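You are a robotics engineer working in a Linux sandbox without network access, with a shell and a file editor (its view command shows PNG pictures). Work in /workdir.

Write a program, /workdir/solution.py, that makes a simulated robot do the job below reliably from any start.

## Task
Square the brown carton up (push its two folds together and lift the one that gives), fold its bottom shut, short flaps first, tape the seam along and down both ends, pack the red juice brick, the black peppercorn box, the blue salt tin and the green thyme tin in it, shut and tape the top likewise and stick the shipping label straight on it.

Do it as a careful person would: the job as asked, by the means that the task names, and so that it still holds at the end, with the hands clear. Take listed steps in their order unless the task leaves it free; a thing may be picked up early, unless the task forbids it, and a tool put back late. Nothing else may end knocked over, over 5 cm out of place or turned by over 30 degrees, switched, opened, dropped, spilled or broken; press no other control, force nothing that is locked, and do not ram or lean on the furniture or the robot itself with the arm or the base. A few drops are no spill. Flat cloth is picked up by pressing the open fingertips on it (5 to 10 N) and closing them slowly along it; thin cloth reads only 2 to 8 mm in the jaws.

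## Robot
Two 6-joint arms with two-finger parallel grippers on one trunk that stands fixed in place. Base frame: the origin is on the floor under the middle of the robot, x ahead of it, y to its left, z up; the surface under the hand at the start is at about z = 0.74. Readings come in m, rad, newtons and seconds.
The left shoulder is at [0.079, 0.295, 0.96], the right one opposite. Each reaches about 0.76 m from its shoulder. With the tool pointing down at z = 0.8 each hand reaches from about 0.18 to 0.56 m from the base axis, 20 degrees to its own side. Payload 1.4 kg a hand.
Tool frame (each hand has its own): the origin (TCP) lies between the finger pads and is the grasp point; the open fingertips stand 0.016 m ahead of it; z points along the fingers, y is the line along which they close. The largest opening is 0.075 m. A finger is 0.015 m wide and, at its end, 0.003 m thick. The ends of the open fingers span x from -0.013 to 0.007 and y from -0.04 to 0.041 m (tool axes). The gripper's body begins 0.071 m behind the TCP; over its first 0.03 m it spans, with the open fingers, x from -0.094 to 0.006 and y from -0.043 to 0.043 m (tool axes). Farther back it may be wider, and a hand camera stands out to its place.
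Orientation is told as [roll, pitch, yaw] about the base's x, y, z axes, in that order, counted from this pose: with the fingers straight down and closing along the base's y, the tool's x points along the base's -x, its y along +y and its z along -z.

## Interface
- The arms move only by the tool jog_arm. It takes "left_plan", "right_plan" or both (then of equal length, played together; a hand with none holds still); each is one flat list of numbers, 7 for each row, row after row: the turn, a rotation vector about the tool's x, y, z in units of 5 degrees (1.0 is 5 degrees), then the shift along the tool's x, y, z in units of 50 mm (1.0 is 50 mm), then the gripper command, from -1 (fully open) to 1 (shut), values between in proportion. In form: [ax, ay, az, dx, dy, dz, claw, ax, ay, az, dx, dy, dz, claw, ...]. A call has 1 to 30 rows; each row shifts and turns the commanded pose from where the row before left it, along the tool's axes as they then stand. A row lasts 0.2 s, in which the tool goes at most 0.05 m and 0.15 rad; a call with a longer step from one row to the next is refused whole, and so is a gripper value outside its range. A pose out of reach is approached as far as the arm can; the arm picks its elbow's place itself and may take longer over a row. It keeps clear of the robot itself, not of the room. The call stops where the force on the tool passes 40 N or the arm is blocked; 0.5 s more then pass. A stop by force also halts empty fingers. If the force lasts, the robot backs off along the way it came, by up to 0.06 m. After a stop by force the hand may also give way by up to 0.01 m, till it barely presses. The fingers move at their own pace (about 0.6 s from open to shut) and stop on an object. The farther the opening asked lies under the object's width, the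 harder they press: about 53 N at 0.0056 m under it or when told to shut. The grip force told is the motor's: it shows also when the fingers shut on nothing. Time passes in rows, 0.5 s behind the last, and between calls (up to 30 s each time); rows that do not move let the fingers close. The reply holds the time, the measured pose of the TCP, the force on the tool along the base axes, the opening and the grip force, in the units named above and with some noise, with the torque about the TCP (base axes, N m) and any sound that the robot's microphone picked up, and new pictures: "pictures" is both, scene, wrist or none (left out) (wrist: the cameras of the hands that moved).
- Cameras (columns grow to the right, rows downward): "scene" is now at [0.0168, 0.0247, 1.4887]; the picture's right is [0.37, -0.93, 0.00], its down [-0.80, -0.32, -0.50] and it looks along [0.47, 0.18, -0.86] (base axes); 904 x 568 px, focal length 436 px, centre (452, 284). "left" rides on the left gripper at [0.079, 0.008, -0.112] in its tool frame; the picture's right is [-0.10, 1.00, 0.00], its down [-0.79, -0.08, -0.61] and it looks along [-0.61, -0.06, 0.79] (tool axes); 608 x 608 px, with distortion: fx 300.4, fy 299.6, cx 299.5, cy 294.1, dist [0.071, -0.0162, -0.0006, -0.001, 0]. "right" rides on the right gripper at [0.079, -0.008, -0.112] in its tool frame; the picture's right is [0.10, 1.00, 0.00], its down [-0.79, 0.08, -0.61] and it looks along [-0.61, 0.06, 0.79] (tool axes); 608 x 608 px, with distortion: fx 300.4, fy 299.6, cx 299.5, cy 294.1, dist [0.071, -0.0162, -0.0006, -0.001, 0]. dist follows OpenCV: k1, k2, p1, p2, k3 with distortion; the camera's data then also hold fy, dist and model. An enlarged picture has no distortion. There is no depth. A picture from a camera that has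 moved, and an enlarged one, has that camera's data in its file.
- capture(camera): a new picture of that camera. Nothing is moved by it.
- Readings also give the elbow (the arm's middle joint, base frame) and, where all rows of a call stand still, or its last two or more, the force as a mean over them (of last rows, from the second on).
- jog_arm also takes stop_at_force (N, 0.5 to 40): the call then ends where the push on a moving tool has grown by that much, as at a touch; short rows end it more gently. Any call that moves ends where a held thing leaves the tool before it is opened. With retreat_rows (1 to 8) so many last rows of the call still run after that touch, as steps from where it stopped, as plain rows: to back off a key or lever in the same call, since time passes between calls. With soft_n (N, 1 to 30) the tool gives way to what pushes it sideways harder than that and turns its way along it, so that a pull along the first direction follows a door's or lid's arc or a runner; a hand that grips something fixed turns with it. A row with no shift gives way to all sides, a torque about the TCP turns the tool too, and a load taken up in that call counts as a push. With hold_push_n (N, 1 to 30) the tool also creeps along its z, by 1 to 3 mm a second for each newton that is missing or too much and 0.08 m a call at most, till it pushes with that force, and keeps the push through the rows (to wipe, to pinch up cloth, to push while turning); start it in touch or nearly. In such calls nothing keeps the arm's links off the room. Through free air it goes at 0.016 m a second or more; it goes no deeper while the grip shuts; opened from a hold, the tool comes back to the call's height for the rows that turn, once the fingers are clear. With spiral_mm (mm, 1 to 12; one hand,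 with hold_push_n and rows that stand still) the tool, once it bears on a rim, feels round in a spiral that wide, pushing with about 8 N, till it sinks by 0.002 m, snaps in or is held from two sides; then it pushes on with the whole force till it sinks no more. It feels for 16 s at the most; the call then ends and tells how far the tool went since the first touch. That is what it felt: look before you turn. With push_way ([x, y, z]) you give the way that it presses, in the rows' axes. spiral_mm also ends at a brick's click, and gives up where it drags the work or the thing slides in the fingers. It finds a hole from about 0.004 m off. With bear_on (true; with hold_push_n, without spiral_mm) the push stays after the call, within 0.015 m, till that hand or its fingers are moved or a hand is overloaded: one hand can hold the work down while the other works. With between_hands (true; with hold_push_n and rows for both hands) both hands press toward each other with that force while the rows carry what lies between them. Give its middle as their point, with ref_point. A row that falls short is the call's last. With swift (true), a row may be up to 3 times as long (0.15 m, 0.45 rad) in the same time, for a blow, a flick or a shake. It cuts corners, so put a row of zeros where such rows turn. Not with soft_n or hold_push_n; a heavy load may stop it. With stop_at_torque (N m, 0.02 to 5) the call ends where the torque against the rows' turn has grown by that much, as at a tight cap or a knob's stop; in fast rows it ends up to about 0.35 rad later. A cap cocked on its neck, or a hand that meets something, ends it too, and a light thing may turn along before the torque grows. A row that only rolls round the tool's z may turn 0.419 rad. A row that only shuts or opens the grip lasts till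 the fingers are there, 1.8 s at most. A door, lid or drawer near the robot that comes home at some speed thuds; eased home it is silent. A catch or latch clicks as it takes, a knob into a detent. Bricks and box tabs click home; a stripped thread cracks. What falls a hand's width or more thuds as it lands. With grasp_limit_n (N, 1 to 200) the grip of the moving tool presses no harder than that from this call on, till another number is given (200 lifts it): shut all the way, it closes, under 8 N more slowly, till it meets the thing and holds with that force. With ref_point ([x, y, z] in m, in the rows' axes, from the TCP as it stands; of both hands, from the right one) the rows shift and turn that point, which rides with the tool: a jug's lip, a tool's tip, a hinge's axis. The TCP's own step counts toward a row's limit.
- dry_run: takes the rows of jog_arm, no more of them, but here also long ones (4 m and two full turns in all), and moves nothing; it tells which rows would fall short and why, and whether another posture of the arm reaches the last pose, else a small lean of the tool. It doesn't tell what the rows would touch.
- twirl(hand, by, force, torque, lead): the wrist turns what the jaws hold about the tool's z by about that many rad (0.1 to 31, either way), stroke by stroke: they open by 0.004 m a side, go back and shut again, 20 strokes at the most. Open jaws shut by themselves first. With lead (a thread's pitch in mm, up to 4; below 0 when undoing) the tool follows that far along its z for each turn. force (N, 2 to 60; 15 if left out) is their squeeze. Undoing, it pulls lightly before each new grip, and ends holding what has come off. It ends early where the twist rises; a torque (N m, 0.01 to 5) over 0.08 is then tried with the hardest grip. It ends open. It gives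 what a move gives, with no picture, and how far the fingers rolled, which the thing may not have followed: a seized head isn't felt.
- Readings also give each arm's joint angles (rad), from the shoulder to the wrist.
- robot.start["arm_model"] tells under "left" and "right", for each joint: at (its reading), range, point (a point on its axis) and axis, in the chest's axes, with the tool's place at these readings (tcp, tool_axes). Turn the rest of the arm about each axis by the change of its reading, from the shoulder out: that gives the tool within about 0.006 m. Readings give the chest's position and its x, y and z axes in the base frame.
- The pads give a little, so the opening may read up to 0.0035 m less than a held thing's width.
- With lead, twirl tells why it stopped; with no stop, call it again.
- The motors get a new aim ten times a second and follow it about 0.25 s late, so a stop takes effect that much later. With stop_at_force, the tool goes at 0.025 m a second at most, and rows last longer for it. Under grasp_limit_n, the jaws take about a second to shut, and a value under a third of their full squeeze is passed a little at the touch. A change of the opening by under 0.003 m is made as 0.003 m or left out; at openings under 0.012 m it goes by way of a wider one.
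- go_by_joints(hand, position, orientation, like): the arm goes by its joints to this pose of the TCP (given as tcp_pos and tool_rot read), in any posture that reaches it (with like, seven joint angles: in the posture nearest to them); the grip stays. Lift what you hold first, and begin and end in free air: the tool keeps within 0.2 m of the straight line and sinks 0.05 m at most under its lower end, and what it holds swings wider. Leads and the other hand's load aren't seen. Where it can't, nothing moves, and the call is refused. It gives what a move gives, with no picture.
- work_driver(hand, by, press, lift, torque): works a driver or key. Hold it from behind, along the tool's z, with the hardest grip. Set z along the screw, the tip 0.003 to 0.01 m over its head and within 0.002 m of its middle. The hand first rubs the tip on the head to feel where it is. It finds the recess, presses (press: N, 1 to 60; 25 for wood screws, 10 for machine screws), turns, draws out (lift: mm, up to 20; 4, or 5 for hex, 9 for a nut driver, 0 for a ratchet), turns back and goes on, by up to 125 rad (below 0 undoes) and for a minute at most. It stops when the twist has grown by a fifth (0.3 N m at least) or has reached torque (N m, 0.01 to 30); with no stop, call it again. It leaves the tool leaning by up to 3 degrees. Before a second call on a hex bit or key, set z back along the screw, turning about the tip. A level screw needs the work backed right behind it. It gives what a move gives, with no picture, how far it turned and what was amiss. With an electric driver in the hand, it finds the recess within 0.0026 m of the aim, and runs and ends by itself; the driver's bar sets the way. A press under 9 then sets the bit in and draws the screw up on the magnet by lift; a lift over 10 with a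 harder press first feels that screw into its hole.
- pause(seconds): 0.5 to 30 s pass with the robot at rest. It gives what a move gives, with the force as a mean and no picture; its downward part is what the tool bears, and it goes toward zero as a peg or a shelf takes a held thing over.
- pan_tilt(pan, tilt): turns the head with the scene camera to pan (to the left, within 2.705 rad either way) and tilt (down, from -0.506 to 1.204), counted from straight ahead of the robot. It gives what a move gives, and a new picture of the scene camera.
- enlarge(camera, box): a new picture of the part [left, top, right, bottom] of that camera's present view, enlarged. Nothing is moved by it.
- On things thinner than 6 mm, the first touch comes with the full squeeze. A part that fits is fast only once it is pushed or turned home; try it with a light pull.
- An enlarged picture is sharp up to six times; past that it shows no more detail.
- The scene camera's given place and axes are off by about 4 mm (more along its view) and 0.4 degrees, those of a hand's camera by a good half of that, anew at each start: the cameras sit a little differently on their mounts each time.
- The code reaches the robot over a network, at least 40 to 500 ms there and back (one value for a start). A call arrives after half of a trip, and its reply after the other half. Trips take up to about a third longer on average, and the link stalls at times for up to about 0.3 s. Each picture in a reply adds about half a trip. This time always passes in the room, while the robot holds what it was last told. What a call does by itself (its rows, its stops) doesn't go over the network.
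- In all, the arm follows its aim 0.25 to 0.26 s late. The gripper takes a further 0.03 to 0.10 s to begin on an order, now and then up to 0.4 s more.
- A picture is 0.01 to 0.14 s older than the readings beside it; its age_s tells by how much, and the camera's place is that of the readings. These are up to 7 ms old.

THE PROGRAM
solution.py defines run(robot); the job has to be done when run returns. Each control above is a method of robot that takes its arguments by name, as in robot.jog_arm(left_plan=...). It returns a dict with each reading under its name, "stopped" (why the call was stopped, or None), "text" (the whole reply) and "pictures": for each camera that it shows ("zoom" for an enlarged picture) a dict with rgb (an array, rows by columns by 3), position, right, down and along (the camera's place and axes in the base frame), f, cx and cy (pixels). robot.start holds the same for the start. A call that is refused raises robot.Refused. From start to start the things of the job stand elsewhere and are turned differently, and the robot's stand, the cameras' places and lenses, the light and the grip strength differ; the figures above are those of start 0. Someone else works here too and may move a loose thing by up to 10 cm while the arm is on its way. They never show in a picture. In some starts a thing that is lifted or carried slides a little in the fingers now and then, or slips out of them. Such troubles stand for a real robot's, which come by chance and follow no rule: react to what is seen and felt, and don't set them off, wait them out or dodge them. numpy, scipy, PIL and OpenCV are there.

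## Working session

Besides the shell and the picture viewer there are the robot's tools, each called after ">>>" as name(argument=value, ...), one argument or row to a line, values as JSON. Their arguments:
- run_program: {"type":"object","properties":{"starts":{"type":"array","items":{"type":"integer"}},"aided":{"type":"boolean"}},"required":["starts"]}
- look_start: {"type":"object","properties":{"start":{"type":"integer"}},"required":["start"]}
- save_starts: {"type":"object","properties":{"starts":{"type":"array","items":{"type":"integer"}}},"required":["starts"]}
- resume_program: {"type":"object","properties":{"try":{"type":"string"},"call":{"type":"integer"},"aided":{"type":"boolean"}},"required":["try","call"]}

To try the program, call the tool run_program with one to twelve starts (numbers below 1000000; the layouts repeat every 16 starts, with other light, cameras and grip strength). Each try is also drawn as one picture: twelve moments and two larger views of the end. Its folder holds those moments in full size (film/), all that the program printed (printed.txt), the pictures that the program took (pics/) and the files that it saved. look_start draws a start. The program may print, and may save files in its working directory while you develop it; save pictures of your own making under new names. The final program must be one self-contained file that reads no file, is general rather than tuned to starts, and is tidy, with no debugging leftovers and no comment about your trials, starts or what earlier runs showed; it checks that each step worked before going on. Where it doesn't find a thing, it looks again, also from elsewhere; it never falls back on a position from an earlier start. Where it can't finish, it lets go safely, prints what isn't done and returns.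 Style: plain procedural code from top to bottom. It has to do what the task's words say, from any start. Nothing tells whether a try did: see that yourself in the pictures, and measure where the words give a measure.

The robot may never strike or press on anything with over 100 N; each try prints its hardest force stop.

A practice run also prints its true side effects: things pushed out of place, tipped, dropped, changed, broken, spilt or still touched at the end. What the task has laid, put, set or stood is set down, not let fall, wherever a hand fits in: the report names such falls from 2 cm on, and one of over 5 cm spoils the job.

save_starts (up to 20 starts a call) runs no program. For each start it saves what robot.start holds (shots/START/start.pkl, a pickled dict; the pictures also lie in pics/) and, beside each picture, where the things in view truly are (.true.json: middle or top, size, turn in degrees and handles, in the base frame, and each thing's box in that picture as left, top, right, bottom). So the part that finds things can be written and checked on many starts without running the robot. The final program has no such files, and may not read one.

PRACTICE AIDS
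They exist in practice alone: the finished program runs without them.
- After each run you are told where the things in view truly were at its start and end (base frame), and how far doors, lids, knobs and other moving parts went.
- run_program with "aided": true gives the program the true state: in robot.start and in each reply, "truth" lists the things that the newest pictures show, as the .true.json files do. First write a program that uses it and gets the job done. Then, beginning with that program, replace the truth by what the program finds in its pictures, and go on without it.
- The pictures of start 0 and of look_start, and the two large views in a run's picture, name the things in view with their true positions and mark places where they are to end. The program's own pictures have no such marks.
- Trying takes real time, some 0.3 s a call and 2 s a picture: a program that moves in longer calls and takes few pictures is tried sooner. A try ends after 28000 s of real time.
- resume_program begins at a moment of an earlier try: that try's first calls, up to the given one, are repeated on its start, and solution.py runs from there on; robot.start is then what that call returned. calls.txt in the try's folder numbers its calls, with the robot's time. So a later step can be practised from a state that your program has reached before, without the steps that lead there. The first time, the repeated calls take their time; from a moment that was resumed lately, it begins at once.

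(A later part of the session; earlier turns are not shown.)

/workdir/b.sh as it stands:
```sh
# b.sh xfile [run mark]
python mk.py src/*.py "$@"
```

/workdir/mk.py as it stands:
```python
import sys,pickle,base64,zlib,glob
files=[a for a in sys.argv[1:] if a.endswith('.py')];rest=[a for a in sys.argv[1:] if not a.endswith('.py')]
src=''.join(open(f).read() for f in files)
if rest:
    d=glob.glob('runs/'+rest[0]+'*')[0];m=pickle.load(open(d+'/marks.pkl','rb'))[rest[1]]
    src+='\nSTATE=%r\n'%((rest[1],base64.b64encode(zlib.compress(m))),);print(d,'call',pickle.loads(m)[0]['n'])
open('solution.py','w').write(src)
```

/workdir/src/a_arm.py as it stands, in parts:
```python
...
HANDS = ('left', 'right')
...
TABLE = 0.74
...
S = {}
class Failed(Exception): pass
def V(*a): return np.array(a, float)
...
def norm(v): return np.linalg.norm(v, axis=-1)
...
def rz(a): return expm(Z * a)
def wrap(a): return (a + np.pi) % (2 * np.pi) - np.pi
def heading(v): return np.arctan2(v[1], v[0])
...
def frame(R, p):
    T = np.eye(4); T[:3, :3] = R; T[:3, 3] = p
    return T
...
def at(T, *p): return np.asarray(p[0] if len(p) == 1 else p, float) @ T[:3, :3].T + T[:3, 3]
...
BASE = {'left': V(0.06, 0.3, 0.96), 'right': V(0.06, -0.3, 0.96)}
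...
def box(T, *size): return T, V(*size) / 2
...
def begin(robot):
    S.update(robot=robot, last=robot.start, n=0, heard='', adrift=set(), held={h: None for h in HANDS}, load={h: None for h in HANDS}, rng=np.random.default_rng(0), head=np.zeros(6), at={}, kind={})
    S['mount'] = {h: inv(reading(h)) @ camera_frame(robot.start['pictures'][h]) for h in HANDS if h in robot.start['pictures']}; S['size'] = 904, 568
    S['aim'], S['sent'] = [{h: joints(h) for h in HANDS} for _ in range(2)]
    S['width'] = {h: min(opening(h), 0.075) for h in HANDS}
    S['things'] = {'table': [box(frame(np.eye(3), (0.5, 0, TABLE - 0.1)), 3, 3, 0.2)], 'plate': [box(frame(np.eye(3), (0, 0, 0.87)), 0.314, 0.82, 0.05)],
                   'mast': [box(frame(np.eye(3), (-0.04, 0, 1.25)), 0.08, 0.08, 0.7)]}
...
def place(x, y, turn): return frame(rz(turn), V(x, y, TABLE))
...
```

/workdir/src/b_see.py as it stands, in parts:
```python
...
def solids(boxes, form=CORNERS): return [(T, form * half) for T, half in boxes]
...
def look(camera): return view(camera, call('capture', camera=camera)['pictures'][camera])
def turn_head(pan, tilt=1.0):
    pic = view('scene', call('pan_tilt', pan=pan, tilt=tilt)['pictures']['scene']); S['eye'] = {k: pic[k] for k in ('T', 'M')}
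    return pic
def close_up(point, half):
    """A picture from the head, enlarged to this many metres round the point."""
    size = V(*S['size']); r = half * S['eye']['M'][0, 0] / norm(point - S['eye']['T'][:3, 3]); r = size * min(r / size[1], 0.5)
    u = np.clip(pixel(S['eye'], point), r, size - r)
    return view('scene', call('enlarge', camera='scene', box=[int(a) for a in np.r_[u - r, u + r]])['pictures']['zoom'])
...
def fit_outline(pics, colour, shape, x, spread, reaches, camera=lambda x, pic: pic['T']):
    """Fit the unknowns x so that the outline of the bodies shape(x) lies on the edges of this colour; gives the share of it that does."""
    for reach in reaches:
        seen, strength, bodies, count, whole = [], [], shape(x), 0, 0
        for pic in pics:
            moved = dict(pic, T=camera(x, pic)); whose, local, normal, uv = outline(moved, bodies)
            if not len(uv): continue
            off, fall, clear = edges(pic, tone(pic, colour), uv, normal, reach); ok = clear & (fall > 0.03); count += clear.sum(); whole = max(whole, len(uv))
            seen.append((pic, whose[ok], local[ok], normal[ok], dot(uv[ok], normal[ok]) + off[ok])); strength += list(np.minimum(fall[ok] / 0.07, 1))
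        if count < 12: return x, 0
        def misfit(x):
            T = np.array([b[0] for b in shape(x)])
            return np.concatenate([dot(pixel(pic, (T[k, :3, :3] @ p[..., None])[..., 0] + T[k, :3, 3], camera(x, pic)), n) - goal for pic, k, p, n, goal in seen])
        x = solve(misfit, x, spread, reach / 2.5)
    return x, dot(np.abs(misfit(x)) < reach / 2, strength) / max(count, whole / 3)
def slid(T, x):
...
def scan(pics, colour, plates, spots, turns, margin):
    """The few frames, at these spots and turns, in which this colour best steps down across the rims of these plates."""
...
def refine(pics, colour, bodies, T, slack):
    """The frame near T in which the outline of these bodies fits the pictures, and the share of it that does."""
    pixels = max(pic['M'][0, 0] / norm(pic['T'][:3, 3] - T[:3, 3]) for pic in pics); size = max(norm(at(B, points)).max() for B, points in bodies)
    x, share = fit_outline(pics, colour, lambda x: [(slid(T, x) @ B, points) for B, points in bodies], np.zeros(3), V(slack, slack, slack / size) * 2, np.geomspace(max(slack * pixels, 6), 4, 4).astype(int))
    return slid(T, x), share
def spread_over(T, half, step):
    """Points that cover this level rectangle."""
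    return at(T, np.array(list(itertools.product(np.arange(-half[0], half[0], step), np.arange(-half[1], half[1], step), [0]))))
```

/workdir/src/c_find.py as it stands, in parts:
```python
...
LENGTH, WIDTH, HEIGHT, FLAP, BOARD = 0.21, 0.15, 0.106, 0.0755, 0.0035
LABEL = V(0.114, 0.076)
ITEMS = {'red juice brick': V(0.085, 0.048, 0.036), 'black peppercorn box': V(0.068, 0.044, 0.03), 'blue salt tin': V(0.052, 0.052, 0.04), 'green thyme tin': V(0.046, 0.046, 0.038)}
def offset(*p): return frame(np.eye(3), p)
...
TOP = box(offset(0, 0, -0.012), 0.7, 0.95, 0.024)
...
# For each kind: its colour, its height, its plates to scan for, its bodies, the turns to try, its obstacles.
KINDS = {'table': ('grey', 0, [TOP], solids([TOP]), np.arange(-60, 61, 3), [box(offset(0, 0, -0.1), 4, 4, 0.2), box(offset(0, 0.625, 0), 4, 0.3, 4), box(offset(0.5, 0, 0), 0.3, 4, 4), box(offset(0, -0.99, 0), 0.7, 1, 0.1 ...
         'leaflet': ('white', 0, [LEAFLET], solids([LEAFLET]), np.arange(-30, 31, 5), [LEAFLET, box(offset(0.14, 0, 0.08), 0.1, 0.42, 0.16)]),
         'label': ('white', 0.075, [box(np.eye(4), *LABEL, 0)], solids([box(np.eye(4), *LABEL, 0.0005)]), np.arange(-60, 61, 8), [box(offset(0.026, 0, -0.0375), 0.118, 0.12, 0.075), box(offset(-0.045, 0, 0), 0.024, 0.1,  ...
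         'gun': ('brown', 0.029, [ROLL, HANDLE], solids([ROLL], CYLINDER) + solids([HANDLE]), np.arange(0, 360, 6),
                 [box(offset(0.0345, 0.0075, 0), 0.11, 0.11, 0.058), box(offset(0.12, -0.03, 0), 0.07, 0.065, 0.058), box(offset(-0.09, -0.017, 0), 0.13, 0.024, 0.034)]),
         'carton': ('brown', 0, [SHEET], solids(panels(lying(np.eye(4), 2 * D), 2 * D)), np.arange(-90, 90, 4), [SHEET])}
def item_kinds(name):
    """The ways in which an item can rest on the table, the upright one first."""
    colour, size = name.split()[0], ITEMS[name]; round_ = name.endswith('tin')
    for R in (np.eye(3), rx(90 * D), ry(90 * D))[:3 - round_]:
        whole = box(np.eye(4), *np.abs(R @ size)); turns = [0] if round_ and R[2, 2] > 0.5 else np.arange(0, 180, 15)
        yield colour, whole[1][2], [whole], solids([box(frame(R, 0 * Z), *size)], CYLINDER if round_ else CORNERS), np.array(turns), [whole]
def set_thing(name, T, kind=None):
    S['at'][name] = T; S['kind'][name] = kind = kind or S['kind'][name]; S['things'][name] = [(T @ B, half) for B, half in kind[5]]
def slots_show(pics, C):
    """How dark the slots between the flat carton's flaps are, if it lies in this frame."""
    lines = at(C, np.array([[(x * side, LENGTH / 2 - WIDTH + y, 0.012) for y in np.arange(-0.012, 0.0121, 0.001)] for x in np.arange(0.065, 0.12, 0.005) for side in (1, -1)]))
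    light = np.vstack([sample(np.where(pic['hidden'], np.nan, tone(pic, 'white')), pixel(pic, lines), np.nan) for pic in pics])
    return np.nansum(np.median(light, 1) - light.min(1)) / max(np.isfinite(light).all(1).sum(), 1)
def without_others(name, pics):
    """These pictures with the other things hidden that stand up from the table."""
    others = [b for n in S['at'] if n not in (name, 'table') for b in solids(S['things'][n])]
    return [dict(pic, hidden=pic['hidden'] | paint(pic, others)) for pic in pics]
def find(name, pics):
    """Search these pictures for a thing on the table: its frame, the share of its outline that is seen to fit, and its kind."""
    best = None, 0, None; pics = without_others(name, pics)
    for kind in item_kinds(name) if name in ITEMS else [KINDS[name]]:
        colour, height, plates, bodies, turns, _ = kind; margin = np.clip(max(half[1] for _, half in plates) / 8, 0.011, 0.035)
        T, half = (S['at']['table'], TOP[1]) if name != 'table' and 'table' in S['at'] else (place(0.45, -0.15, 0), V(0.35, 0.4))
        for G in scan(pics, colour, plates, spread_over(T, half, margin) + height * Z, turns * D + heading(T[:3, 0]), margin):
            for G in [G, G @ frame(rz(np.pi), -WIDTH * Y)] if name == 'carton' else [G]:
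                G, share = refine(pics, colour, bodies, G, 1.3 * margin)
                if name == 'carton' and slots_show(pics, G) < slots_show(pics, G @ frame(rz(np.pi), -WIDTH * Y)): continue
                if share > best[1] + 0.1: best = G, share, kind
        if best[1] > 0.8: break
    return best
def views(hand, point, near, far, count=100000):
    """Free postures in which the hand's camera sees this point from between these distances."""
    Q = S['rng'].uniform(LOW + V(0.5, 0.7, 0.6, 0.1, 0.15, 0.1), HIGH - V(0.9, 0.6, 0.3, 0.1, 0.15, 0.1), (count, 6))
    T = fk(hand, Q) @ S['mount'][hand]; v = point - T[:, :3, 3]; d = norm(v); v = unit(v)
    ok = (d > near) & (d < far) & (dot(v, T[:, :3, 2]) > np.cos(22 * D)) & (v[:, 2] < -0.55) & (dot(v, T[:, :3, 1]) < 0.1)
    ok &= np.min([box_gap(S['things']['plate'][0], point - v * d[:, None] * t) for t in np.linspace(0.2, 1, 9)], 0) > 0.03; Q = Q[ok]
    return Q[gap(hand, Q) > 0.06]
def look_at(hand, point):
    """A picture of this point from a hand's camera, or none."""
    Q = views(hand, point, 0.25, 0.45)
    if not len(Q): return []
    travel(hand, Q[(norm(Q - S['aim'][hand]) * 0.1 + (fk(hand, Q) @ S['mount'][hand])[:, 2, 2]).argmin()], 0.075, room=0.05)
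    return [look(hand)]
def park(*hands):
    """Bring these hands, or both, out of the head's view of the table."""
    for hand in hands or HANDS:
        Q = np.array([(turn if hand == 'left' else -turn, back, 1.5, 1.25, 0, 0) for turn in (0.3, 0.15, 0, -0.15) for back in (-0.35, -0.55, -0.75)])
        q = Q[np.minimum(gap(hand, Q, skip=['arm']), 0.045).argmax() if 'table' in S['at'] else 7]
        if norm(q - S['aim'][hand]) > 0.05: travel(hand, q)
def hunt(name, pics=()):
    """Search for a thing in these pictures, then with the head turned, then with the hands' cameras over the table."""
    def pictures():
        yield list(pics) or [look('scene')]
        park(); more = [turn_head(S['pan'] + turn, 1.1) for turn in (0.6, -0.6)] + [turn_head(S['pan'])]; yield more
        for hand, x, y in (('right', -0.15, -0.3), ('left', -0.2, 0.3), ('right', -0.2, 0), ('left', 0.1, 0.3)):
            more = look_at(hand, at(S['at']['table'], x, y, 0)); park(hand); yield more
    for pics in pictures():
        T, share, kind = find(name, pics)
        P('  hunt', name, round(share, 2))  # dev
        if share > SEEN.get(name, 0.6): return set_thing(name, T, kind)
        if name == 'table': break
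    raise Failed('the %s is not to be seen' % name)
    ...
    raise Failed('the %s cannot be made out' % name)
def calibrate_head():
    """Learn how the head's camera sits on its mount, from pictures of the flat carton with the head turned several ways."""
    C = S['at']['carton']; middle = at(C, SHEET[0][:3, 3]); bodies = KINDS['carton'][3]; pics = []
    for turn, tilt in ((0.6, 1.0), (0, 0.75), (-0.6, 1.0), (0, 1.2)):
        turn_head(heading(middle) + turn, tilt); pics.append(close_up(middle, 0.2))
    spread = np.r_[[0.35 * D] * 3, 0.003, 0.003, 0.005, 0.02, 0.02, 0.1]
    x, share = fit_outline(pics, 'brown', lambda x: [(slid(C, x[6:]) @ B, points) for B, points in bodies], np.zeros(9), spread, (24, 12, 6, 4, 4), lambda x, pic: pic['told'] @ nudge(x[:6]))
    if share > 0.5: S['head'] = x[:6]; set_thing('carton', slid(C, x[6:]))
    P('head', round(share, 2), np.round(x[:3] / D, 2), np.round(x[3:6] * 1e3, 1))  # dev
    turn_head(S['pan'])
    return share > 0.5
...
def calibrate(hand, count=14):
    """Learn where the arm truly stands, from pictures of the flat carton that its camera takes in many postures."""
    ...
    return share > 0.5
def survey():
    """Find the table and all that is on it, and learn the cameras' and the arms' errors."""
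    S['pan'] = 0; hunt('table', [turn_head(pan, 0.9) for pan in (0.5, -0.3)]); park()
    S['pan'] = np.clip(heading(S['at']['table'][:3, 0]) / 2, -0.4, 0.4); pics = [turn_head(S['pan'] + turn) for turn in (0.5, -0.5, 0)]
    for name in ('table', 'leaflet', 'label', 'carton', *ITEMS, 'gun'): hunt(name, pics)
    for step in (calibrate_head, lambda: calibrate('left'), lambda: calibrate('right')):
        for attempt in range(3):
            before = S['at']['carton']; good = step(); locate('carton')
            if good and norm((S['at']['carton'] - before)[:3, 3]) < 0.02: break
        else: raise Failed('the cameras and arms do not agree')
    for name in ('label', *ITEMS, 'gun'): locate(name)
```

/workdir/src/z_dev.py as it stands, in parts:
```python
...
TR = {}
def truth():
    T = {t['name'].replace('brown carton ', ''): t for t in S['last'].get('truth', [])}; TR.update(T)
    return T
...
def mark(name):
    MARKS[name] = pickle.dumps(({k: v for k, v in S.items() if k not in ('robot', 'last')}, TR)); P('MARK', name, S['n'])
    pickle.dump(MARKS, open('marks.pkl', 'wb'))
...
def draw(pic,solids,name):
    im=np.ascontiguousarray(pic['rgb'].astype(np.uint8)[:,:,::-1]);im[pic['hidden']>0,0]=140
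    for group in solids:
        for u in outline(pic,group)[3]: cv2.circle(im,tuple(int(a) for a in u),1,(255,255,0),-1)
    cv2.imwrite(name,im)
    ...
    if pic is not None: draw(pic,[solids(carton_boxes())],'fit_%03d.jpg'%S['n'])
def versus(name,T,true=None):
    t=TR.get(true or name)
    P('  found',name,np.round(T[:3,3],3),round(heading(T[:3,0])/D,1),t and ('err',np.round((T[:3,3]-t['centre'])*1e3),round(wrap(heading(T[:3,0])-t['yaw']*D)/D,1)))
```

View /workdir/v/a.png

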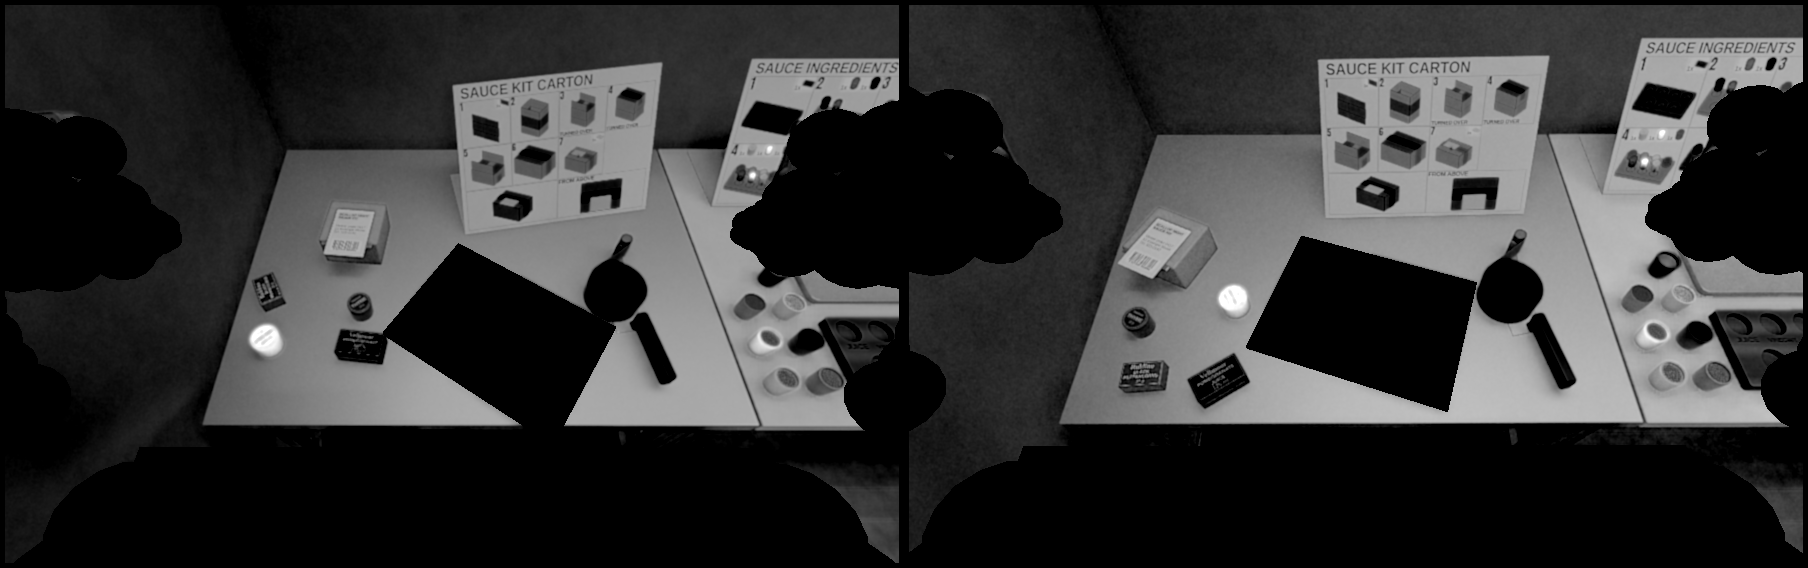

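```bash
cd /workdir && python - <<'E'
s=open('/workdir/src/b_see.py').read()
s=s.replace("max(count, whole / 3)","max(count, 0.85 * whole)")
open('/workdir/src/b_see.py','w').write(s)
s=open('/workdir/src/c_find.py').read()
s=s.replace("np.arange(-60, 61, 3), [box(offset(0, 0, -0.1)","np.arange(-60, 61, 2.5), [box(offset(0, 0, -0.1)")
a=s.index('def find(');b=s.index('def views(')
s=s[:a]+'''def kinds(name): return list(item_kinds(name)) if name in ITEMS else [KINDS[name]]
def likely(kind, pics, T, half):
    """The few frames in this rectangle where a thing of this kind is most likely to be, and how far off they may be."""
    colour, height, plates, _, turns, _ = kind; margin = np.clip(max(half[1] for _, half in plates) / 8, 0.009, 0.02)
    return scan(pics, colour, plates, spread_over(frame(T[:3, :3], V(*T[:2, 3], TABLE + height)), half, margin), turns * D + heading(T[:3, 0]), margin), 1.3 * margin
def find(name, pics, T, half):
    """Search this rectangle for a thing: its frame, the share of its outline that is seen to fit, and its kind."""
    best = None, 0, None; pics = without_others(name, pics); half_turn = frame(rz(np.pi), -WIDTH * Y)
    for kind in kinds(name):
        frames, slack = likely(kind, pics, T, half)
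        for G in frames + [G @ half_turn for G in frames if name == 'carton']:
            G, share = refine(pics, kind[0], kind[3], G, slack)
            if share > best[1] + 0.1 * (kind is not best[2]) and (name != 'carton' or slots_show(pics, G) > slots_show(pics, G @ half_turn)): best = G, share, kind
    return best
'''+s[b:]
a=s.index('def hunt(');b=s.index('def calibrate_head(')
s=s[:a]+'''def looks(pics):
    """These pictures, then pictures with the head turned, then pictures of the table from the hands."""
    yield list(pics) or [look('scene')]
    park(); yield [turn_head(S['pan'] + turn, 1.1) for turn in (0.6, -0.6)] + [turn_head(S['pan'])]
    for hand, x, y in (('right', -0.15, -0.3), ('left', -0.2, 0.3), ('right', 0.1, -0.1), ('right', -0.2, 0), ('left', 0.1, 0.3)) * ('table' in S['at']):
        pics = look_at(hand, at(S['at']['table'], x, y, 0)); park(hand)
        if pics: yield pics
def middle_of(name):
    """The middle of a thing, and how far it reaches from there."""
    P = np.vstack([at(T, points) for T, points in solids(S['things'][name])]); middle = (P.min(0) + P.max(0)) / 2
    return middle, norm(P - middle).max()
SEEN = {'table': 0.45, 'leaflet': 0.5, 'carton': 0.4, 'label': 0.7, 'gun': 0.75}
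def hunt(name, pics=()):
    """Search for a thing all over the table; a small one is made sure of in a close-up."""
    T, half = (S['at']['table'], TOP[1]) if name != 'table' and 'table' in S['at'] else (place(0.45, -0.15, 0), V(0.35, 0.4))
    for pics in looks(pics):
        for G in likely(kinds(name)[0], without_others(name, pics), T, half)[0] if name in ITEMS and 'q' not in pics[0] else [None]:
            G, share, kind = find(name, pics, T, half) if G is None else find(name, [close_up(G[:3, 3], 0.09)], G, V(0.036, 0.036))
            P('  hunt', name, round(share, 2))  # dev
            if share > SEEN.get(name, 0.6):
                versus(name, G)  # dev
                return set_thing(name, G, kind)
    raise Failed('the %s is not to be seen' % name)
def check(name, pics, slack=0.012):
    """Fit a thing near its last place; gives whether it is still there."""
    colour, _, _, bodies, _, _ = S['kind'][name]; T, share = refine(without_others(name, pics), colour, bodies, S['at'][name], slack)
    if share > SEEN.get(name, 0.6): set_thing(name, T)
    versus(name, T, '%.2f' % share)  # dev
    draw(pics[0], [[(T @ B, p) for B, p in bodies]], 'fit_%03d_%s.jpg' % (S['n'], name.split()[0]))  # dev
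    return share > SEEN.get(name, 0.6)
def locate(name):
    """Measure closely where a thing is, and search for it if it is not at its last place."""
    for _ in range(3):
        middle, size = middle_of(name)
        if check(name, [close_up(middle, size + 0.03)]): return
        hand = min(HANDS, key=lambda hand: norm(middle - BASE[hand])); pics = look_at(hand, middle); park(hand)
        if pics and check(name, pics, 0.025): return
        hunt(name)
    raise Failed('the %s cannot be made out' % name)
'''+s[b:]
a=s.index('def survey(')
s=s[:a]+'''def survey():
    """Find the table and all that is on it, and learn the cameras' and the arms' errors."""
    S['pan'] = 0; park(); hunt('carton', [turn_head(pan) for pan in (0.5, -0.6, 0)]); S['pan'] = heading(S['at']['carton'][:3, 3]) / 2
    if not any(calibrate_head() or hunt('carton') for _ in range(3)): raise Failed('the head does not agree with its camera')
    pics = [turn_head(S['pan'] + turn) for turn in (0.5, -0.5, 0)]
    for name in ('table', 'leaflet', 'label', *ITEMS, 'gun'): hunt(name, pics)
    for hand in HANDS:
        for attempt in range(3):
            locate('carton'); before = S['at']['carton']; good = calibrate(hand); locate('carton')
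            if good and norm((S['at']['carton'] - before)[:3, 3]) < 0.005: break
        else: raise Failed('the %s arm does not agree with its camera' % hand)
    for name in ('label', *ITEMS, 'gun'): locate(name)
'''
s=s.replace("""'black peppercorn box': V(0.068, 0.044, 0.03), 'blue salt tin': V(0.052, 0.052, 0.04), 'green thyme tin': V(0.046, 0.046, 0.038)}""","""'blue salt tin': V(0.052, 0.052, 0.04), 'green thyme tin': V(0.046, 0.046, 0.038), 'black peppercorn box': V(0.068, 0.044, 0.03)}""")
open('/workdir/src/c_find.py','w').write(s)
s=open('/workdir/src/z_dev.py').read()
a=s.index('def versus(')
s=s[:a]+'''def versus(name,T,tag=''):
    t=TR.get({'gun': 'red tape gun', 'label': 'shipping label', 'carton': 'brown carton'}.get(name, name))
    e=t and wrap(heading(T[:3,0])-t['yaw']*D-np.pi/2*(name in ('label','carton')))
    P('  at',name.split()[0],tag,np.round(T[:3,3],3),round(heading(T[:3,0])/D),*(('err',np.round((T[:3,3]-t['centre'])*1e3).astype(int),0 if 'tin' in name else round((wrap(2*e)/2 if name in ITEMS else e)/D,1)) if t else ()))
'''
open('/workdir/src/z_dev.py','w').write(s)
E
cat > x20.py <<'E'
def run(robot):
    begin(robot);truth();survey();mark('surveyed')
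E
sh b.sh x20.py; cat > ll.sh <<'E'
# ll.sh pattern [width]: compact logs of the last run's starts
N=$(ls -d runs/*/ | tail -1 | cut -c6-8)
for d in runs/${N}_*; do echo "$d: $(grep -vE '^(#|      )' $d/log.txt | grep -E "$1" | sed 's/  */ /g; s/np.float64//g; s/\[ /[/g; s/ \]/]/g' | cut -c1-${2:-150} | tr '\n' '|')"; done
E
```

```text
(no output)
```

>>> run_program(
  starts=[0,1,2,7,8,14],
  aided=true,
)

```text
start 0: the program crashed; ended at 87 s after 43 calls; force stops 0; side effects: none; picture: runs/081_start0/film.png
truly, at the start (base frame, m): brown carton middle [0.449, -0.025, 0.742], turned -124.0 degrees; red juice brick middle [0.367, 0.168, 0.758], turned -97.0 degrees; brown carton inside top [0.41, 0.001, 0.818], turned -124.0 degrees; black peppercorn box middle [0.488, 0.368, 0.755], turned 29.0 degrees; blue salt tin middle [0.378, 0.344, 0.76], turned 135.0 degrees; green thyme tin middle [0.45, 0.18, 0.759], turned -50.0 degrees; shipping label middle [0.592, 0.208, 0.815], turned -95.0 degrees; brown carton back bottom flap middle [0.289, -0.098, 0.751], turned to 0.0 degrees (shut 90.0, open 0.0); brown carton back wall middle [0.365, -0.149, 0.751], turned to 178.0 degrees (shut 90.0, open 0.0); brown carton right bottom flap middle [0.276, -0.125, 0.744], turned to -0.0 degrees (shut 90.0, open 0.0); brown carton front bottom flap middle [0.373, 0.026, 0.742], turned to 0.0 degrees (shut 90.0, open 0.0); brown carton left bottom flap middle [0.394, 0.049, 0.748], turned to 0.0 degrees (shut 90.0, open 0.0); brown carton back top flap middle [0.441, -0.2, 0.751], turned to 0.0 degrees (shut 90.0, open 0.0); brown carton left wall middle [0.466, 0.0, 0.748], turned to 2.0 degrees (shut 90.0, open 0.0); brown carton front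 top flap middle [0.525, -0.076, 0.742], turned to 0.0 degrees (shut 90.0, open 0.0); brown carton left top flap middle [0.538, -0.049, 0.748], turned to 0.0 degrees (shut 90.0, open 0.0)
truly, at the end (base frame, m): brown carton middle [0.449, -0.025, 0.742], turned -124.0 degrees; red juice brick middle [0.367, 0.168, 0.758], turned -97.0 degrees; brown carton inside top [0.41, 0.001, 0.818], turned -124.0 degrees; black peppercorn box middle [0.488, 0.368, 0.755], turned 29.0 degrees; blue salt tin middle [0.378, 0.344, 0.76], turned 135.0 degrees; green thyme tin middle [0.45, 0.18, 0.759], turned -50.0 degrees; shipping label middle [0.592, 0.208, 0.815], turned -95.0 degrees; red tape gun middle [0.445, -0.329, 0.769], turned 10.0 degrees; purple shallot pot middle [0.3, -0.57, 0.76], turned 90.0 degrees; blue thyme pot middle [0.375, -0.57, 0.76], turned 90.0 degrees
truly, parts that move: brown carton back bottom flap turns from 90 (shut) to 0 (open) degrees: 0 at the start, 0 to 0 on the way, 0 at the end; brown carton back wall turns from 90 (shut) to 0 (open) degrees: 178 at the start, 178 to 178 on the way, 178 at the end; brown carton right bottom flap turns from 90 (shut) to 0 (open) degrees: -0 at the start, -0 to -0 on the way, -0 at the end; brown carton front bottom flap turns from 90 (shut) to 0 (open) degrees: 0 at the start, 0 to 0 on the way, 0 at the end; brown carton left bottom flap turns from 90 (shut) to 0 (open) degrees: 0 at the start, 0 to 0 on the way, 0 at the end; brown carton back top flap turns from 90 (shut) to 0 (open) degrees: 0 at the start, 0 to 0 on the way, 0 at the end; brown carton left wall turns from 90 (shut) to 0 (open) degrees: 2 at the start, 2 to 2 on the way, 2 at the end; brown carton front top flap turns from 90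 (shut) to 0 (open) degrees: 0 at the start, 0 to 0 on the way, 0 at the end
Traceback (most recent call last):
  File "solution.py", line 627, in run
    begin(robot);truth();survey();mark('surveyed')
                         ~~~~~~^^
  File "solution.py", line 573, in survey
    for name in ('table', 'leaflet', 'label', *ITEMS, 'gun'): hunt(name, pics)
                                                              ~~~~^^^^^^^^^^^^
  File "solution.py", line 527, in hunt
    raise Failed('the %s is not to be seen' % name)
<run_path>.Failed: the red juice brick is not to be seen

start 1: the program crashed; ended at 94 s after 58 calls; force stops 0; side effects: none; picture: runs/081_start1/film.png
truly, at the start (base frame, m): brown carton middle [0.413, 0.04, 0.742], turned -105.0 degrees; red juice brick middle [0.348, 0.387, 0.758], turned 56.0 degrees; brown carton inside top [0.368, 0.052, 0.818], turned -105.0 degrees; black peppercorn box middle [0.453, 0.229, 0.755], turned -18.0 degrees; blue salt tin middle [0.536, 0.399, 0.76], turned -25.0 degrees; green thyme tin middle [0.343, 0.261, 0.759], turned 39.0 degrees; shipping label middle [0.557, 0.246, 0.815], turned -96.0 degrees; brown carton back bottom flap middle [0.286, -0.081, 0.751], turned to 0.0 degrees (shut 90.0, open 0.0); brown carton front bottom flap middle [0.325, 0.064, 0.742], turned to 0.0 degrees (shut 90.0, open 0.0); brown carton left bottom flap middle [0.337, 0.092, 0.748], turned to 0.0 degrees (shut 90.0, open 0.0); brown carton back wall middle [0.375, -0.105, 0.751], turned to 178.0 degrees (shut 90.0, open 0.0); brown carton left wall middle [0.421, 0.069, 0.748], turned to 2.0 degrees (shut 90.0, open 0.0); brown carton back top flap middle [0.463, -0.128, 0.751], turned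 to 0.0 degrees (shut 90.0, open 0.0); brown carton front top flap middle [0.502, 0.017, 0.742], turned to 0.0 degrees (shut 90.0, open 0.0); brown carton left top flap middle [0.506, 0.047, 0.748], turned to 0.0 degrees (shut 90.0, open 0.0); label feeder middle [0.583, 0.243, 0.777], turned -96.0 degrees
truly, at the end (base frame, m): brown carton middle [0.413, 0.04, 0.742], turned -105.0 degrees; red juice brick middle [0.348, 0.387, 0.758], turned 56.0 degrees; brown carton inside top [0.368, 0.052, 0.818], turned -105.0 degrees; black peppercorn box middle [0.453, 0.229, 0.755], turned -18.0 degrees; blue salt tin middle [0.536, 0.399, 0.76], turned -25.0 degrees; green thyme tin middle [0.343, 0.261, 0.759], turned 39.0 degrees; shipping label middle [0.557, 0.246, 0.815], turned -96.0 degrees; red tape gun middle [0.418, -0.327, 0.769], turned 10.0 degrees; purple shallot pot middle [0.3, -0.52, 0.76], turned 90.0 degrees; blue thyme pot middle [0.375, -0.52, 0.76], turned 90.0 degrees
truly, parts that move: brown carton back bottom flap turns from 90 (shut) to 0 (open) degrees: 0 at the start, 0 to 0 on the way, 0 at the end; brown carton front bottom flap turns from 90 (shut) to 0 (open) degrees: 0 at the start, 0 to 0 on the way, 0 at the end; brown carton left bottom flap turns from 90 (shut) to 0 (open) degrees: 0 at the start, 0 to 0 on the way, 0 at the end; brown carton back wall turns from 90 (shut) to 0 (open) degrees: 178 at the start, 178 to 178 on the way, 178 at the end; brown carton left wall turns from 90 (shut) to 0 (open) degrees: 2 at the start, 2 to 2 on the way, 2 at the end; brown carton back top flap turns from 90 (shut) to 0 (open) degrees: 0 at the start, 0 to 0 on the way, 0 at the end; brown carton front top flap turns from 90 (shut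) to 0 (open) degrees: 0 at the start, 0 to 0 on the way, 0 at the end; brown carton left top flap turns from 90 (shut) to 0 (open) degrees: 0 at the start, 0 to 0 on the way, 0 at the end
Traceback (most recent call last):
  File "solution.py", line 627, in run
    begin(robot);truth();survey();mark('surveyed')
                         ~~~~~~^^
  File "solution.py", line 573, in survey
    for name in ('table', 'leaflet', 'label', *ITEMS, 'gun'): hunt(name, pics)
                                                              ~~~~^^^^^^^^^^^^
  File "solution.py", line 527, in hunt
    raise Failed('the %s is not to be seen' % name)
<run_path>.Failed: the blue salt tin is not to be seen

start 2: the program crashed; ended at 416 s after 234 calls; force stops 0; side effects: none; picture: runs/081_start2/film.png
truly, at the start (base frame, m): brown carton middle [0.368, -0.245, 0.742], turned -166.0 degrees; red juice brick middle [0.421, -0.031, 0.758], turned -65.0 degrees; brown carton inside top [0.357, -0.199, 0.818], turned -166.0 degrees; black peppercorn box middle [0.576, -0.089, 0.755], turned -54.0 degrees; blue salt tin middle [0.504, -0.121, 0.76], turned 34.0 degrees; green thyme tin middle [0.653, -0.038, 0.759], turned 104.0 degrees; shipping label middle [0.627, -0.218, 0.815], turned -128.0 degrees; brown carton left wall middle [0.397, -0.238, 0.748], turned to 2.0 degrees (shut 90.0, open 0.0); brown carton left top flap middle [0.417, -0.323, 0.748], turned to 0.0 degrees (shut 90.0, open 0.0); brown carton front top flap middle [0.389, -0.334, 0.742], turned to 0.0 degrees (shut 90.0, open 0.0); brown carton back wall middle [0.222, -0.28, 0.751], turned to 178.0 degrees (shut 90.0, open 0.0); brown carton left bottom flap middle [0.376, -0.153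, 0.748], turned to 0.0 degrees (shut 90.0, open 0.0); brown carton front bottom flap middle [0.346, -0.156, 0.742], turned to 0.0 degrees (shut 90.0, open 0.0); brown carton back top flap middle [0.243, -0.369, 0.751], turned to 0.0 degrees (shut 90.0, open 0.0); brown carton back bottom flap middle [0.2, -0.191, 0.751], turned to 0.0 degrees (shut 90.0, open 0.0); label feeder middle [0.647, -0.234, 0.777], turned -128.0 degrees
truly, at the end (base frame, m): brown carton middle [0.368, -0.245, 0.742], turned -166.0 degrees; red juice brick middle [0.421, -0.031, 0.758], turned -65.0 degrees; brown carton inside top [0.357, -0.199, 0.818], turned -166.0 degrees; black peppercorn box middle [0.576, -0.089, 0.755], turned -54.0 degrees; blue salt tin middle [0.504, -0.121, 0.76], turned 34.0 degrees; green thyme tin middle [0.653, -0.038, 0.759], turned 104.0 degrees; shipping label middle [0.627, -0.218, 0.815], turned -128.0 degrees; brown carton back top flap middle [0.243, -0.369, 0.751], turned to 0.0 degrees (shut 90.0, open 0.0); brown carton back wall middle [0.222, -0.28, 0.751], turned to 178.0 degrees (shut 90.0, open 0.0); brown carton front top flap middle [0.389, -0.334, 0.742], turned to 0.0 degrees (shut 90.0, open 0.0); brown carton left top flap middle [0.417, -0.323, 0.748], turned to 0.0 degrees (shut 90.0, open 0.0); brown carton left wall middle [0.397, -0.238, 0.748], turned to 2.0 degrees (shut 90.0, open 0.0); red tape gun middle [0.162, -0.557, 0.769], turned -44.0 degrees; leaflet middle [0.539, -0.583, 0.873], turned -138.0 degrees
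truly, parts that move: brown carton left wall turns from 90 (shut) to 0 (open) degrees: 2 at the start, 2 to 2 on the way, 2 at the end; brown carton left top flap turns from 90 (shut) to 0 (open) degrees: 0 at the start, 0 to 0 on the way, 0 at the end; brown carton front top flap turns from 90 (shut) to 0 (open) degrees: 0 at the start, 0 to 0 on the way, 0 at the end; brown carton back wall turns from 90 (shut) to 0 (open) degrees: 178 at the start, 178 to 178 on the way, 178 at the end; brown carton left bottom flap turns from 90 (shut) to 0 (open) degrees: 0 at the start, 0 to 0 on the way, 0 at the end; brown carton front bottom flap turns from 90 (shut) to 0 (open) degrees: 0 at the start, 0 to 0 on the way, 0 at the end; brown carton back top flap turns from 90 (shut) to 0 (open) degrees: 0 at the start, 0 to 0 on the way, 0 at the end; brown carton back bottom flap turns from 90 (shut) to 0 (open) degrees: 0 at the start, 0 to 0 on the way, 0 at the end
Traceback (most recent call last):
  File "solution.py", line 627, in run
    begin(robot);truth();survey();mark('surveyed')
                         ~~~~~~^^
  File "solution.py", line 579, in survey
    for name in ('label', *ITEMS, 'gun'): locate(name)
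                                          ~~~~~~^^^^^^
  File "solution.py", line 543, in locate
    raise Failed('the %s cannot be made out' % name)
<run_path>.Failed: the blue salt tin cannot be made out

start 7: the program crashed; ended at 136 s after 79 calls; force stops 0; side effects: none; picture: runs/081_start7/film.png
truly, at the start (base frame, m): brown carton middle [0.391, -0.005, 0.742], turned -87.0 degrees; red juice brick middle [0.306, 0.318, 0.758], turned 68.0 degrees; brown carton inside top [0.344, -0.008, 0.818], turned -87.0 degrees; black peppercorn box middle [0.524, 0.302, 0.755], turned 74.0 degrees; blue salt tin middle [0.318, 0.199, 0.76], turned 167.0 degrees; green thyme tin middle [0.189, 0.181, 0.759], turned -144.0 degrees; shipping label middle [0.549, 0.151, 0.815], turned -92.0 degrees; brown carton left bottom flap middle [0.302, 0.021, 0.748], turned to 0.0 degrees (shut 90.0, open 0.0); brown carton front bottom flap middle [0.3, -0.01, 0.742], turned to 0.0 degrees (shut 90.0, open 0.0); brown carton left wall middle [0.39, 0.025, 0.748], turned to 2.0 degrees (shut 90.0, open 0.0); brown carton back bottom flap middle [0.307, -0.159, 0.751], turned to 0.0 degrees (shut 90.0, open 0.0); brown carton back wall middle [0.398, -0.155, 0.751], turned to 178.0 degrees (shut 90.0, open 0.0); brown carton left top flap middle [0.477, 0.029, 0.748], turned to 0.0 degrees (shut 90.0, open 0.0); brown carton front top flap middle [0.482, -0.001, 0.742], turned to 0.0 degrees (shut 90.0, open 0.0); brown carton back top flap middle [0.489, -0.151, 0.751], turned to 0.0 degrees (shut 90.0, open 0.0); label feeder middle [0.575, 0.15, 0.777], turned -92.0 degrees
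truly, at the end (base frame, m): brown carton middle [0.391, -0.005, 0.742], turned -87.0 degrees; red juice brick middle [0.306, 0.318, 0.758], turned 68.0 degrees; brown carton inside top [0.344, -0.008, 0.818], turned -87.0 degrees; black peppercorn box middle [0.524, 0.302, 0.755], turned 74.0 degrees; blue salt tin middle [0.318, 0.199, 0.76], turned 167.0 degrees; green thyme tin middle [0.189, 0.181, 0.759], turned -144.0 degrees; shipping label middle [0.549, 0.151, 0.815], turned -92.0 degrees; red tape gun middle [0.391, -0.364, 0.769], turned 25.0 degrees; blue thyme pot middle [0.325, -0.57, 0.76], turned 90.0 degrees; purple shallot pot middle [0.25, -0.57, 0.76], turned 90.0 degrees
truly, parts that move: brown carton left bottom flap turns from 90 (shut) to 0 (open) degrees: 0 at the start, 0 to 0 on the way, 0 at the end; brown carton front bottom flap turns from 90 (shut) to 0 (open) degrees: 0 at the start, 0 to 0 on the way, 0 at the end; brown carton left wall turns from 90 (shut) to 0 (open) degrees: 2 at the start, 2 to 2 on the way, 2 at the end; brown carton back bottom flap turns from 90 (shut) to 0 (open) degrees: 0 at the start, 0 to 0 on the way, 0 at the end; brown carton back wall turns from 90 (shut) to 0 (open) degrees: 178 at the start, 178 to 178 on the way, 178 at the end; brown carton left top flap turns from 90 (shut) to 0 (open) degrees: 0 at the start, 0 to 0 on the way, 0 at the end; brown carton front top flap turns from 90 (shut) to 0 (open) degrees: 0 at the start, 0 to 0 on the way, 0 at the end; brown carton back top flap turns from 90 (shut) to 0 (open) degrees: 0 at the start, 0 to 0 on the way, 0 at the end
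Traceback (most recent call last):
  File "solution.py", line 627, in run
    begin(robot);truth();survey();mark('surveyed')
                         ~~~~~~^^
  File "solution.py", line 573, in survey
    for name in ('table', 'leaflet', 'label', *ITEMS, 'gun'): hunt(name, pics)
                                                              ~~~~^^^^^^^^^^^^
  File "solution.py", line 527, in hunt
    raise Failed('the %s is not to be seen' % name)
<run_path>.Failed: the green thyme tin is not to be seen

start 8: the program crashed; ended at 174 s after 89 calls; force stops 0; side effects: none; picture: runs/081_start8/film.png
truly, at the start (base frame, m): brown carton middle [0.251, -0.18, 0.742], turned -135.0 degrees; red juice brick middle [0.415, -0.086, 0.758], turned 83.0 degrees; brown carton inside top [0.218, -0.147, 0.818], turned -135.0 degrees; black peppercorn box middle [0.42, 0.15, 0.755], turned -49.0 degrees; blue salt tin middle [0.529, -0.017, 0.76], turned 35.0 degrees; green thyme tin middle [0.366, -0.004, 0.759], turned -91.0 degrees; shipping label middle [0.495, -0.142, 0.815], turned -135.0 degrees; brown carton left bottom flap middle [0.21, -0.097, 0.748], turned to 0.0 degrees (shut 90.0, open 0.0); brown carton front bottom flap middle [0.186, -0.116, 0.742], turned to 0.0 degrees (shut 90.0, open 0.0); brown carton left top flap middle [0.334, -0.221, 0.748], turned to 0.0 degrees (shut 90.0, open 0.0); brown carton front top flap middle [0.316, -0.245, 0.742], turned to 0.0 degrees (shut 90.0, open 0.0); brown carton left wall middle [0.272, -0.159, 0.748], turned to 2.0 degrees (shut 90.0, open 0.0); brown carton back top flap middle [0.21, -0.351, 0.751], turned to 0.0 degrees (shut 90.0, open 0.0); brown carton back wall middle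 [0.145, -0.286, 0.751], turned to 178.0 degrees (shut 90.0, open 0.0); label feeder middle [0.513, -0.16, 0.777], turned -135.0 degrees; brown carton back bottom flap middle [0.08, -0.222, 0.751], turned to 0.0 degrees (shut 90.0, open 0.0)
truly, at the end (base frame, m): brown carton middle [0.251, -0.18, 0.742], turned -135.0 degrees; red juice brick middle [0.415, -0.086, 0.758], turned 83.0 degrees; brown carton inside top [0.218, -0.147, 0.818], turned -135.0 degrees; black peppercorn box middle [0.42, 0.15, 0.755], turned -49.0 degrees; blue salt tin middle [0.529, -0.017, 0.76], turned 35.0 degrees; green thyme tin middle [0.366, -0.004, 0.759], turned -91.0 degrees; shipping label middle [0.495, -0.142, 0.815], turned -135.0 degrees; leaflet middle [0.455, -0.533, 0.873], turned -135.0 degrees; brown carton back top flap middle [0.21, -0.351, 0.751], turned to 0.0 degrees (shut 90.0, open 0.0); brown carton front top flap middle [0.316, -0.245, 0.742], turned to 0.0 degrees (shut 90.0, open 0.0); brown carton left top flap middle [0.334, -0.221, 0.748], turned to 0.0 degrees (shut 90.0, open 0.0); brown carton back wall middle [0.145, -0.286, 0.751], turned to 178.0 degrees (shut 90.0, open 0.0)
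truly, parts that move: brown carton left bottom flap turns from 90 (shut) to 0 (open) degrees: 0 at the start, 0 to 0 on the way, 0 at the end; brown carton front bottom flap turns from 90 (shut) to 0 (open) degrees: 0 at the start, 0 to 0 on the way, 0 at the end; brown carton left top flap turns from 90 (shut) to 0 (open) degrees: 0 at the start, 0 to 0 on the way, 0 at the end; brown carton front top flap turns from 90 (shut) to 0 (open) degrees: 0 at the start, 0 to 0 on the way, 0 at the end; brown carton left wall turns from 90 (shut) to 0 (open) degrees: 2 at the start, 2 to 2 on the way, 2 at the end; brown carton back top flap turns from 90 (shut) to 0 (open) degrees: 0 at the start, 0 to 0 on the way, 0 at the end; brown carton back wall turns from 90 (shut) to 0 (open) degrees: 178 at the start, 178 to 178 on the way, 178 at the end; brown carton back bottom flap turns from 90 (shut) to 0 (open) degrees: 0 at the start, 0 to 0 on the way, 0 at the end
Traceback (most recent call last):
  File "solution.py", line 627, in run
    begin(robot);truth();survey();mark('surveyed')
                         ~~~~~~^^
  File "solution.py", line 573, in survey
    for name in ('table', 'leaflet', 'label', *ITEMS, 'gun'): hunt(name, pics)
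                                                              ~~~~^^^^^^^^^^^^
  File "solution.py", line 527, in hunt
    raise Failed('the %s is not to be seen' % name)
<run_path>.Failed: the black peppercorn box is not to be seen

start 14: the program crashed; ended at 89 s after 43 calls; force stops 0; side effects: none; picture: runs/081_start14/film.png
truly, at the start (base frame, m): brown carton middle [0.507, 0.003, 0.742], turned -91.0 degrees; red juice brick middle [0.379, 0.316, 0.758], turned 0.0 degrees; brown carton inside top [0.46, 0.004, 0.818], turned -91.0 degrees; black peppercorn box middle [0.57, 0.315, 0.755], turned -3.0 degrees; blue salt tin middle [0.445, 0.171, 0.76], turned -84.0 degrees; green thyme tin middle [0.563, 0.219, 0.759], turned -60.0 degrees; shipping label middle [0.651, 0.18, 0.815], turned -87.0 degrees; brown carton front bottom flap middle [0.416, 0.004, 0.742], turned to 0.0 degrees (shut 90.0, open 0.0); brown carton left bottom flap middle [0.42, 0.034, 0.748], turned to 0.0 degrees (shut 90.0, open 0.0); brown carton back bottom flap middle [0.414, -0.146, 0.751], turned to 0.0 degrees (shut 90.0, open 0.0); brown carton left wall middle [0.508, 0.033, 0.748], turned to 2.0 degrees (shut 90.0, open 0.0); brown carton back wall middle [0.506, -0.147, 0.751], turned to 178.0 degrees (shut 90.0, open 0.0); label feeder middle [0.677, 0.181, 0.777], turned -87.0 degrees; brown carton left top flap middle [0.595, 0.032, 0.748], turned to 0.0 degrees (shut 90.0, open 0.0); brown carton front top flap middle [0.599, 0.002, 0.742], turned to 0.0 degrees (shut 90.0, open 0.0); brown carton back top flap middle [0.597, -0.148, 0.751], turned to 0.0 degrees (shut 90.0, open 0.0)
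truly, at the end (base frame, m): brown carton middle [0.507, 0.003, 0.742], turned -91.0 degrees; red juice brick middle [0.379, 0.316, 0.758], turned 0.0 degrees; brown carton inside top [0.46, 0.004, 0.818], turned -91.0 degrees; black peppercorn box middle [0.57, 0.315, 0.755], turned -3.0 degrees; blue salt tin middle [0.445, 0.171, 0.76], turned -84.0 degrees; green thyme tin middle [0.563, 0.219, 0.759], turned -60.0 degrees; shipping label middle [0.651, 0.18, 0.815], turned -87.0 degrees; purple shallot pot middle [0.4, -0.57, 0.76], turned 90.0 degrees
truly, parts that move: brown carton front bottom flap turns from 90 (shut) to 0 (open) degrees: 0 at the start, 0 to 0 on the way, 0 at the end; brown carton left bottom flap turns from 90 (shut) to 0 (open) degrees: 0 at the start, 0 to 0 on the way, 0 at the end; brown carton back bottom flap turns from 90 (shut) to 0 (open) degrees: 0 at the start, 0 to 0 on the way, 0 at the end; brown carton left wall turns from 90 (shut) to 0 (open) degrees: 2 at the start, 2 to 2 on the way, 2 at the end; brown carton back wall turns from 90 (shut) to 0 (open) degrees: 178 at the start, 178 to 178 on the way, 178 at the end; brown carton left top flap turns from 90 (shut) to 0 (open) degrees: 0 at the start, 0 to 0 on the way, 0 at the end; brown carton front top flap turns from 90 (shut) to 0 (open) degrees: 0 at the start, 0 to 0 on the way, 0 at the end; brown carton back top flap turns from 90 (shut) to 0 (open) degrees: 0 at the start, 0 to 0 on the way, 0 at the end
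Traceback (most recent call last):
  File "solution.py", line 627, in run
    begin(robot);truth();survey();mark('surveyed')
                         ~~~~~~^^
  File "solution.py", line 573, in survey
    for name in ('table', 'leaflet', 'label', *ITEMS, 'gun'): hunt(name, pics)
                                                              ~~~~^^^^^^^^^^^^
  File "solution.py", line 527, in hunt
    raise Failed('the %s is not to be seen' % name)
<run_path>.Failed: the red juice brick is not to be seen
```

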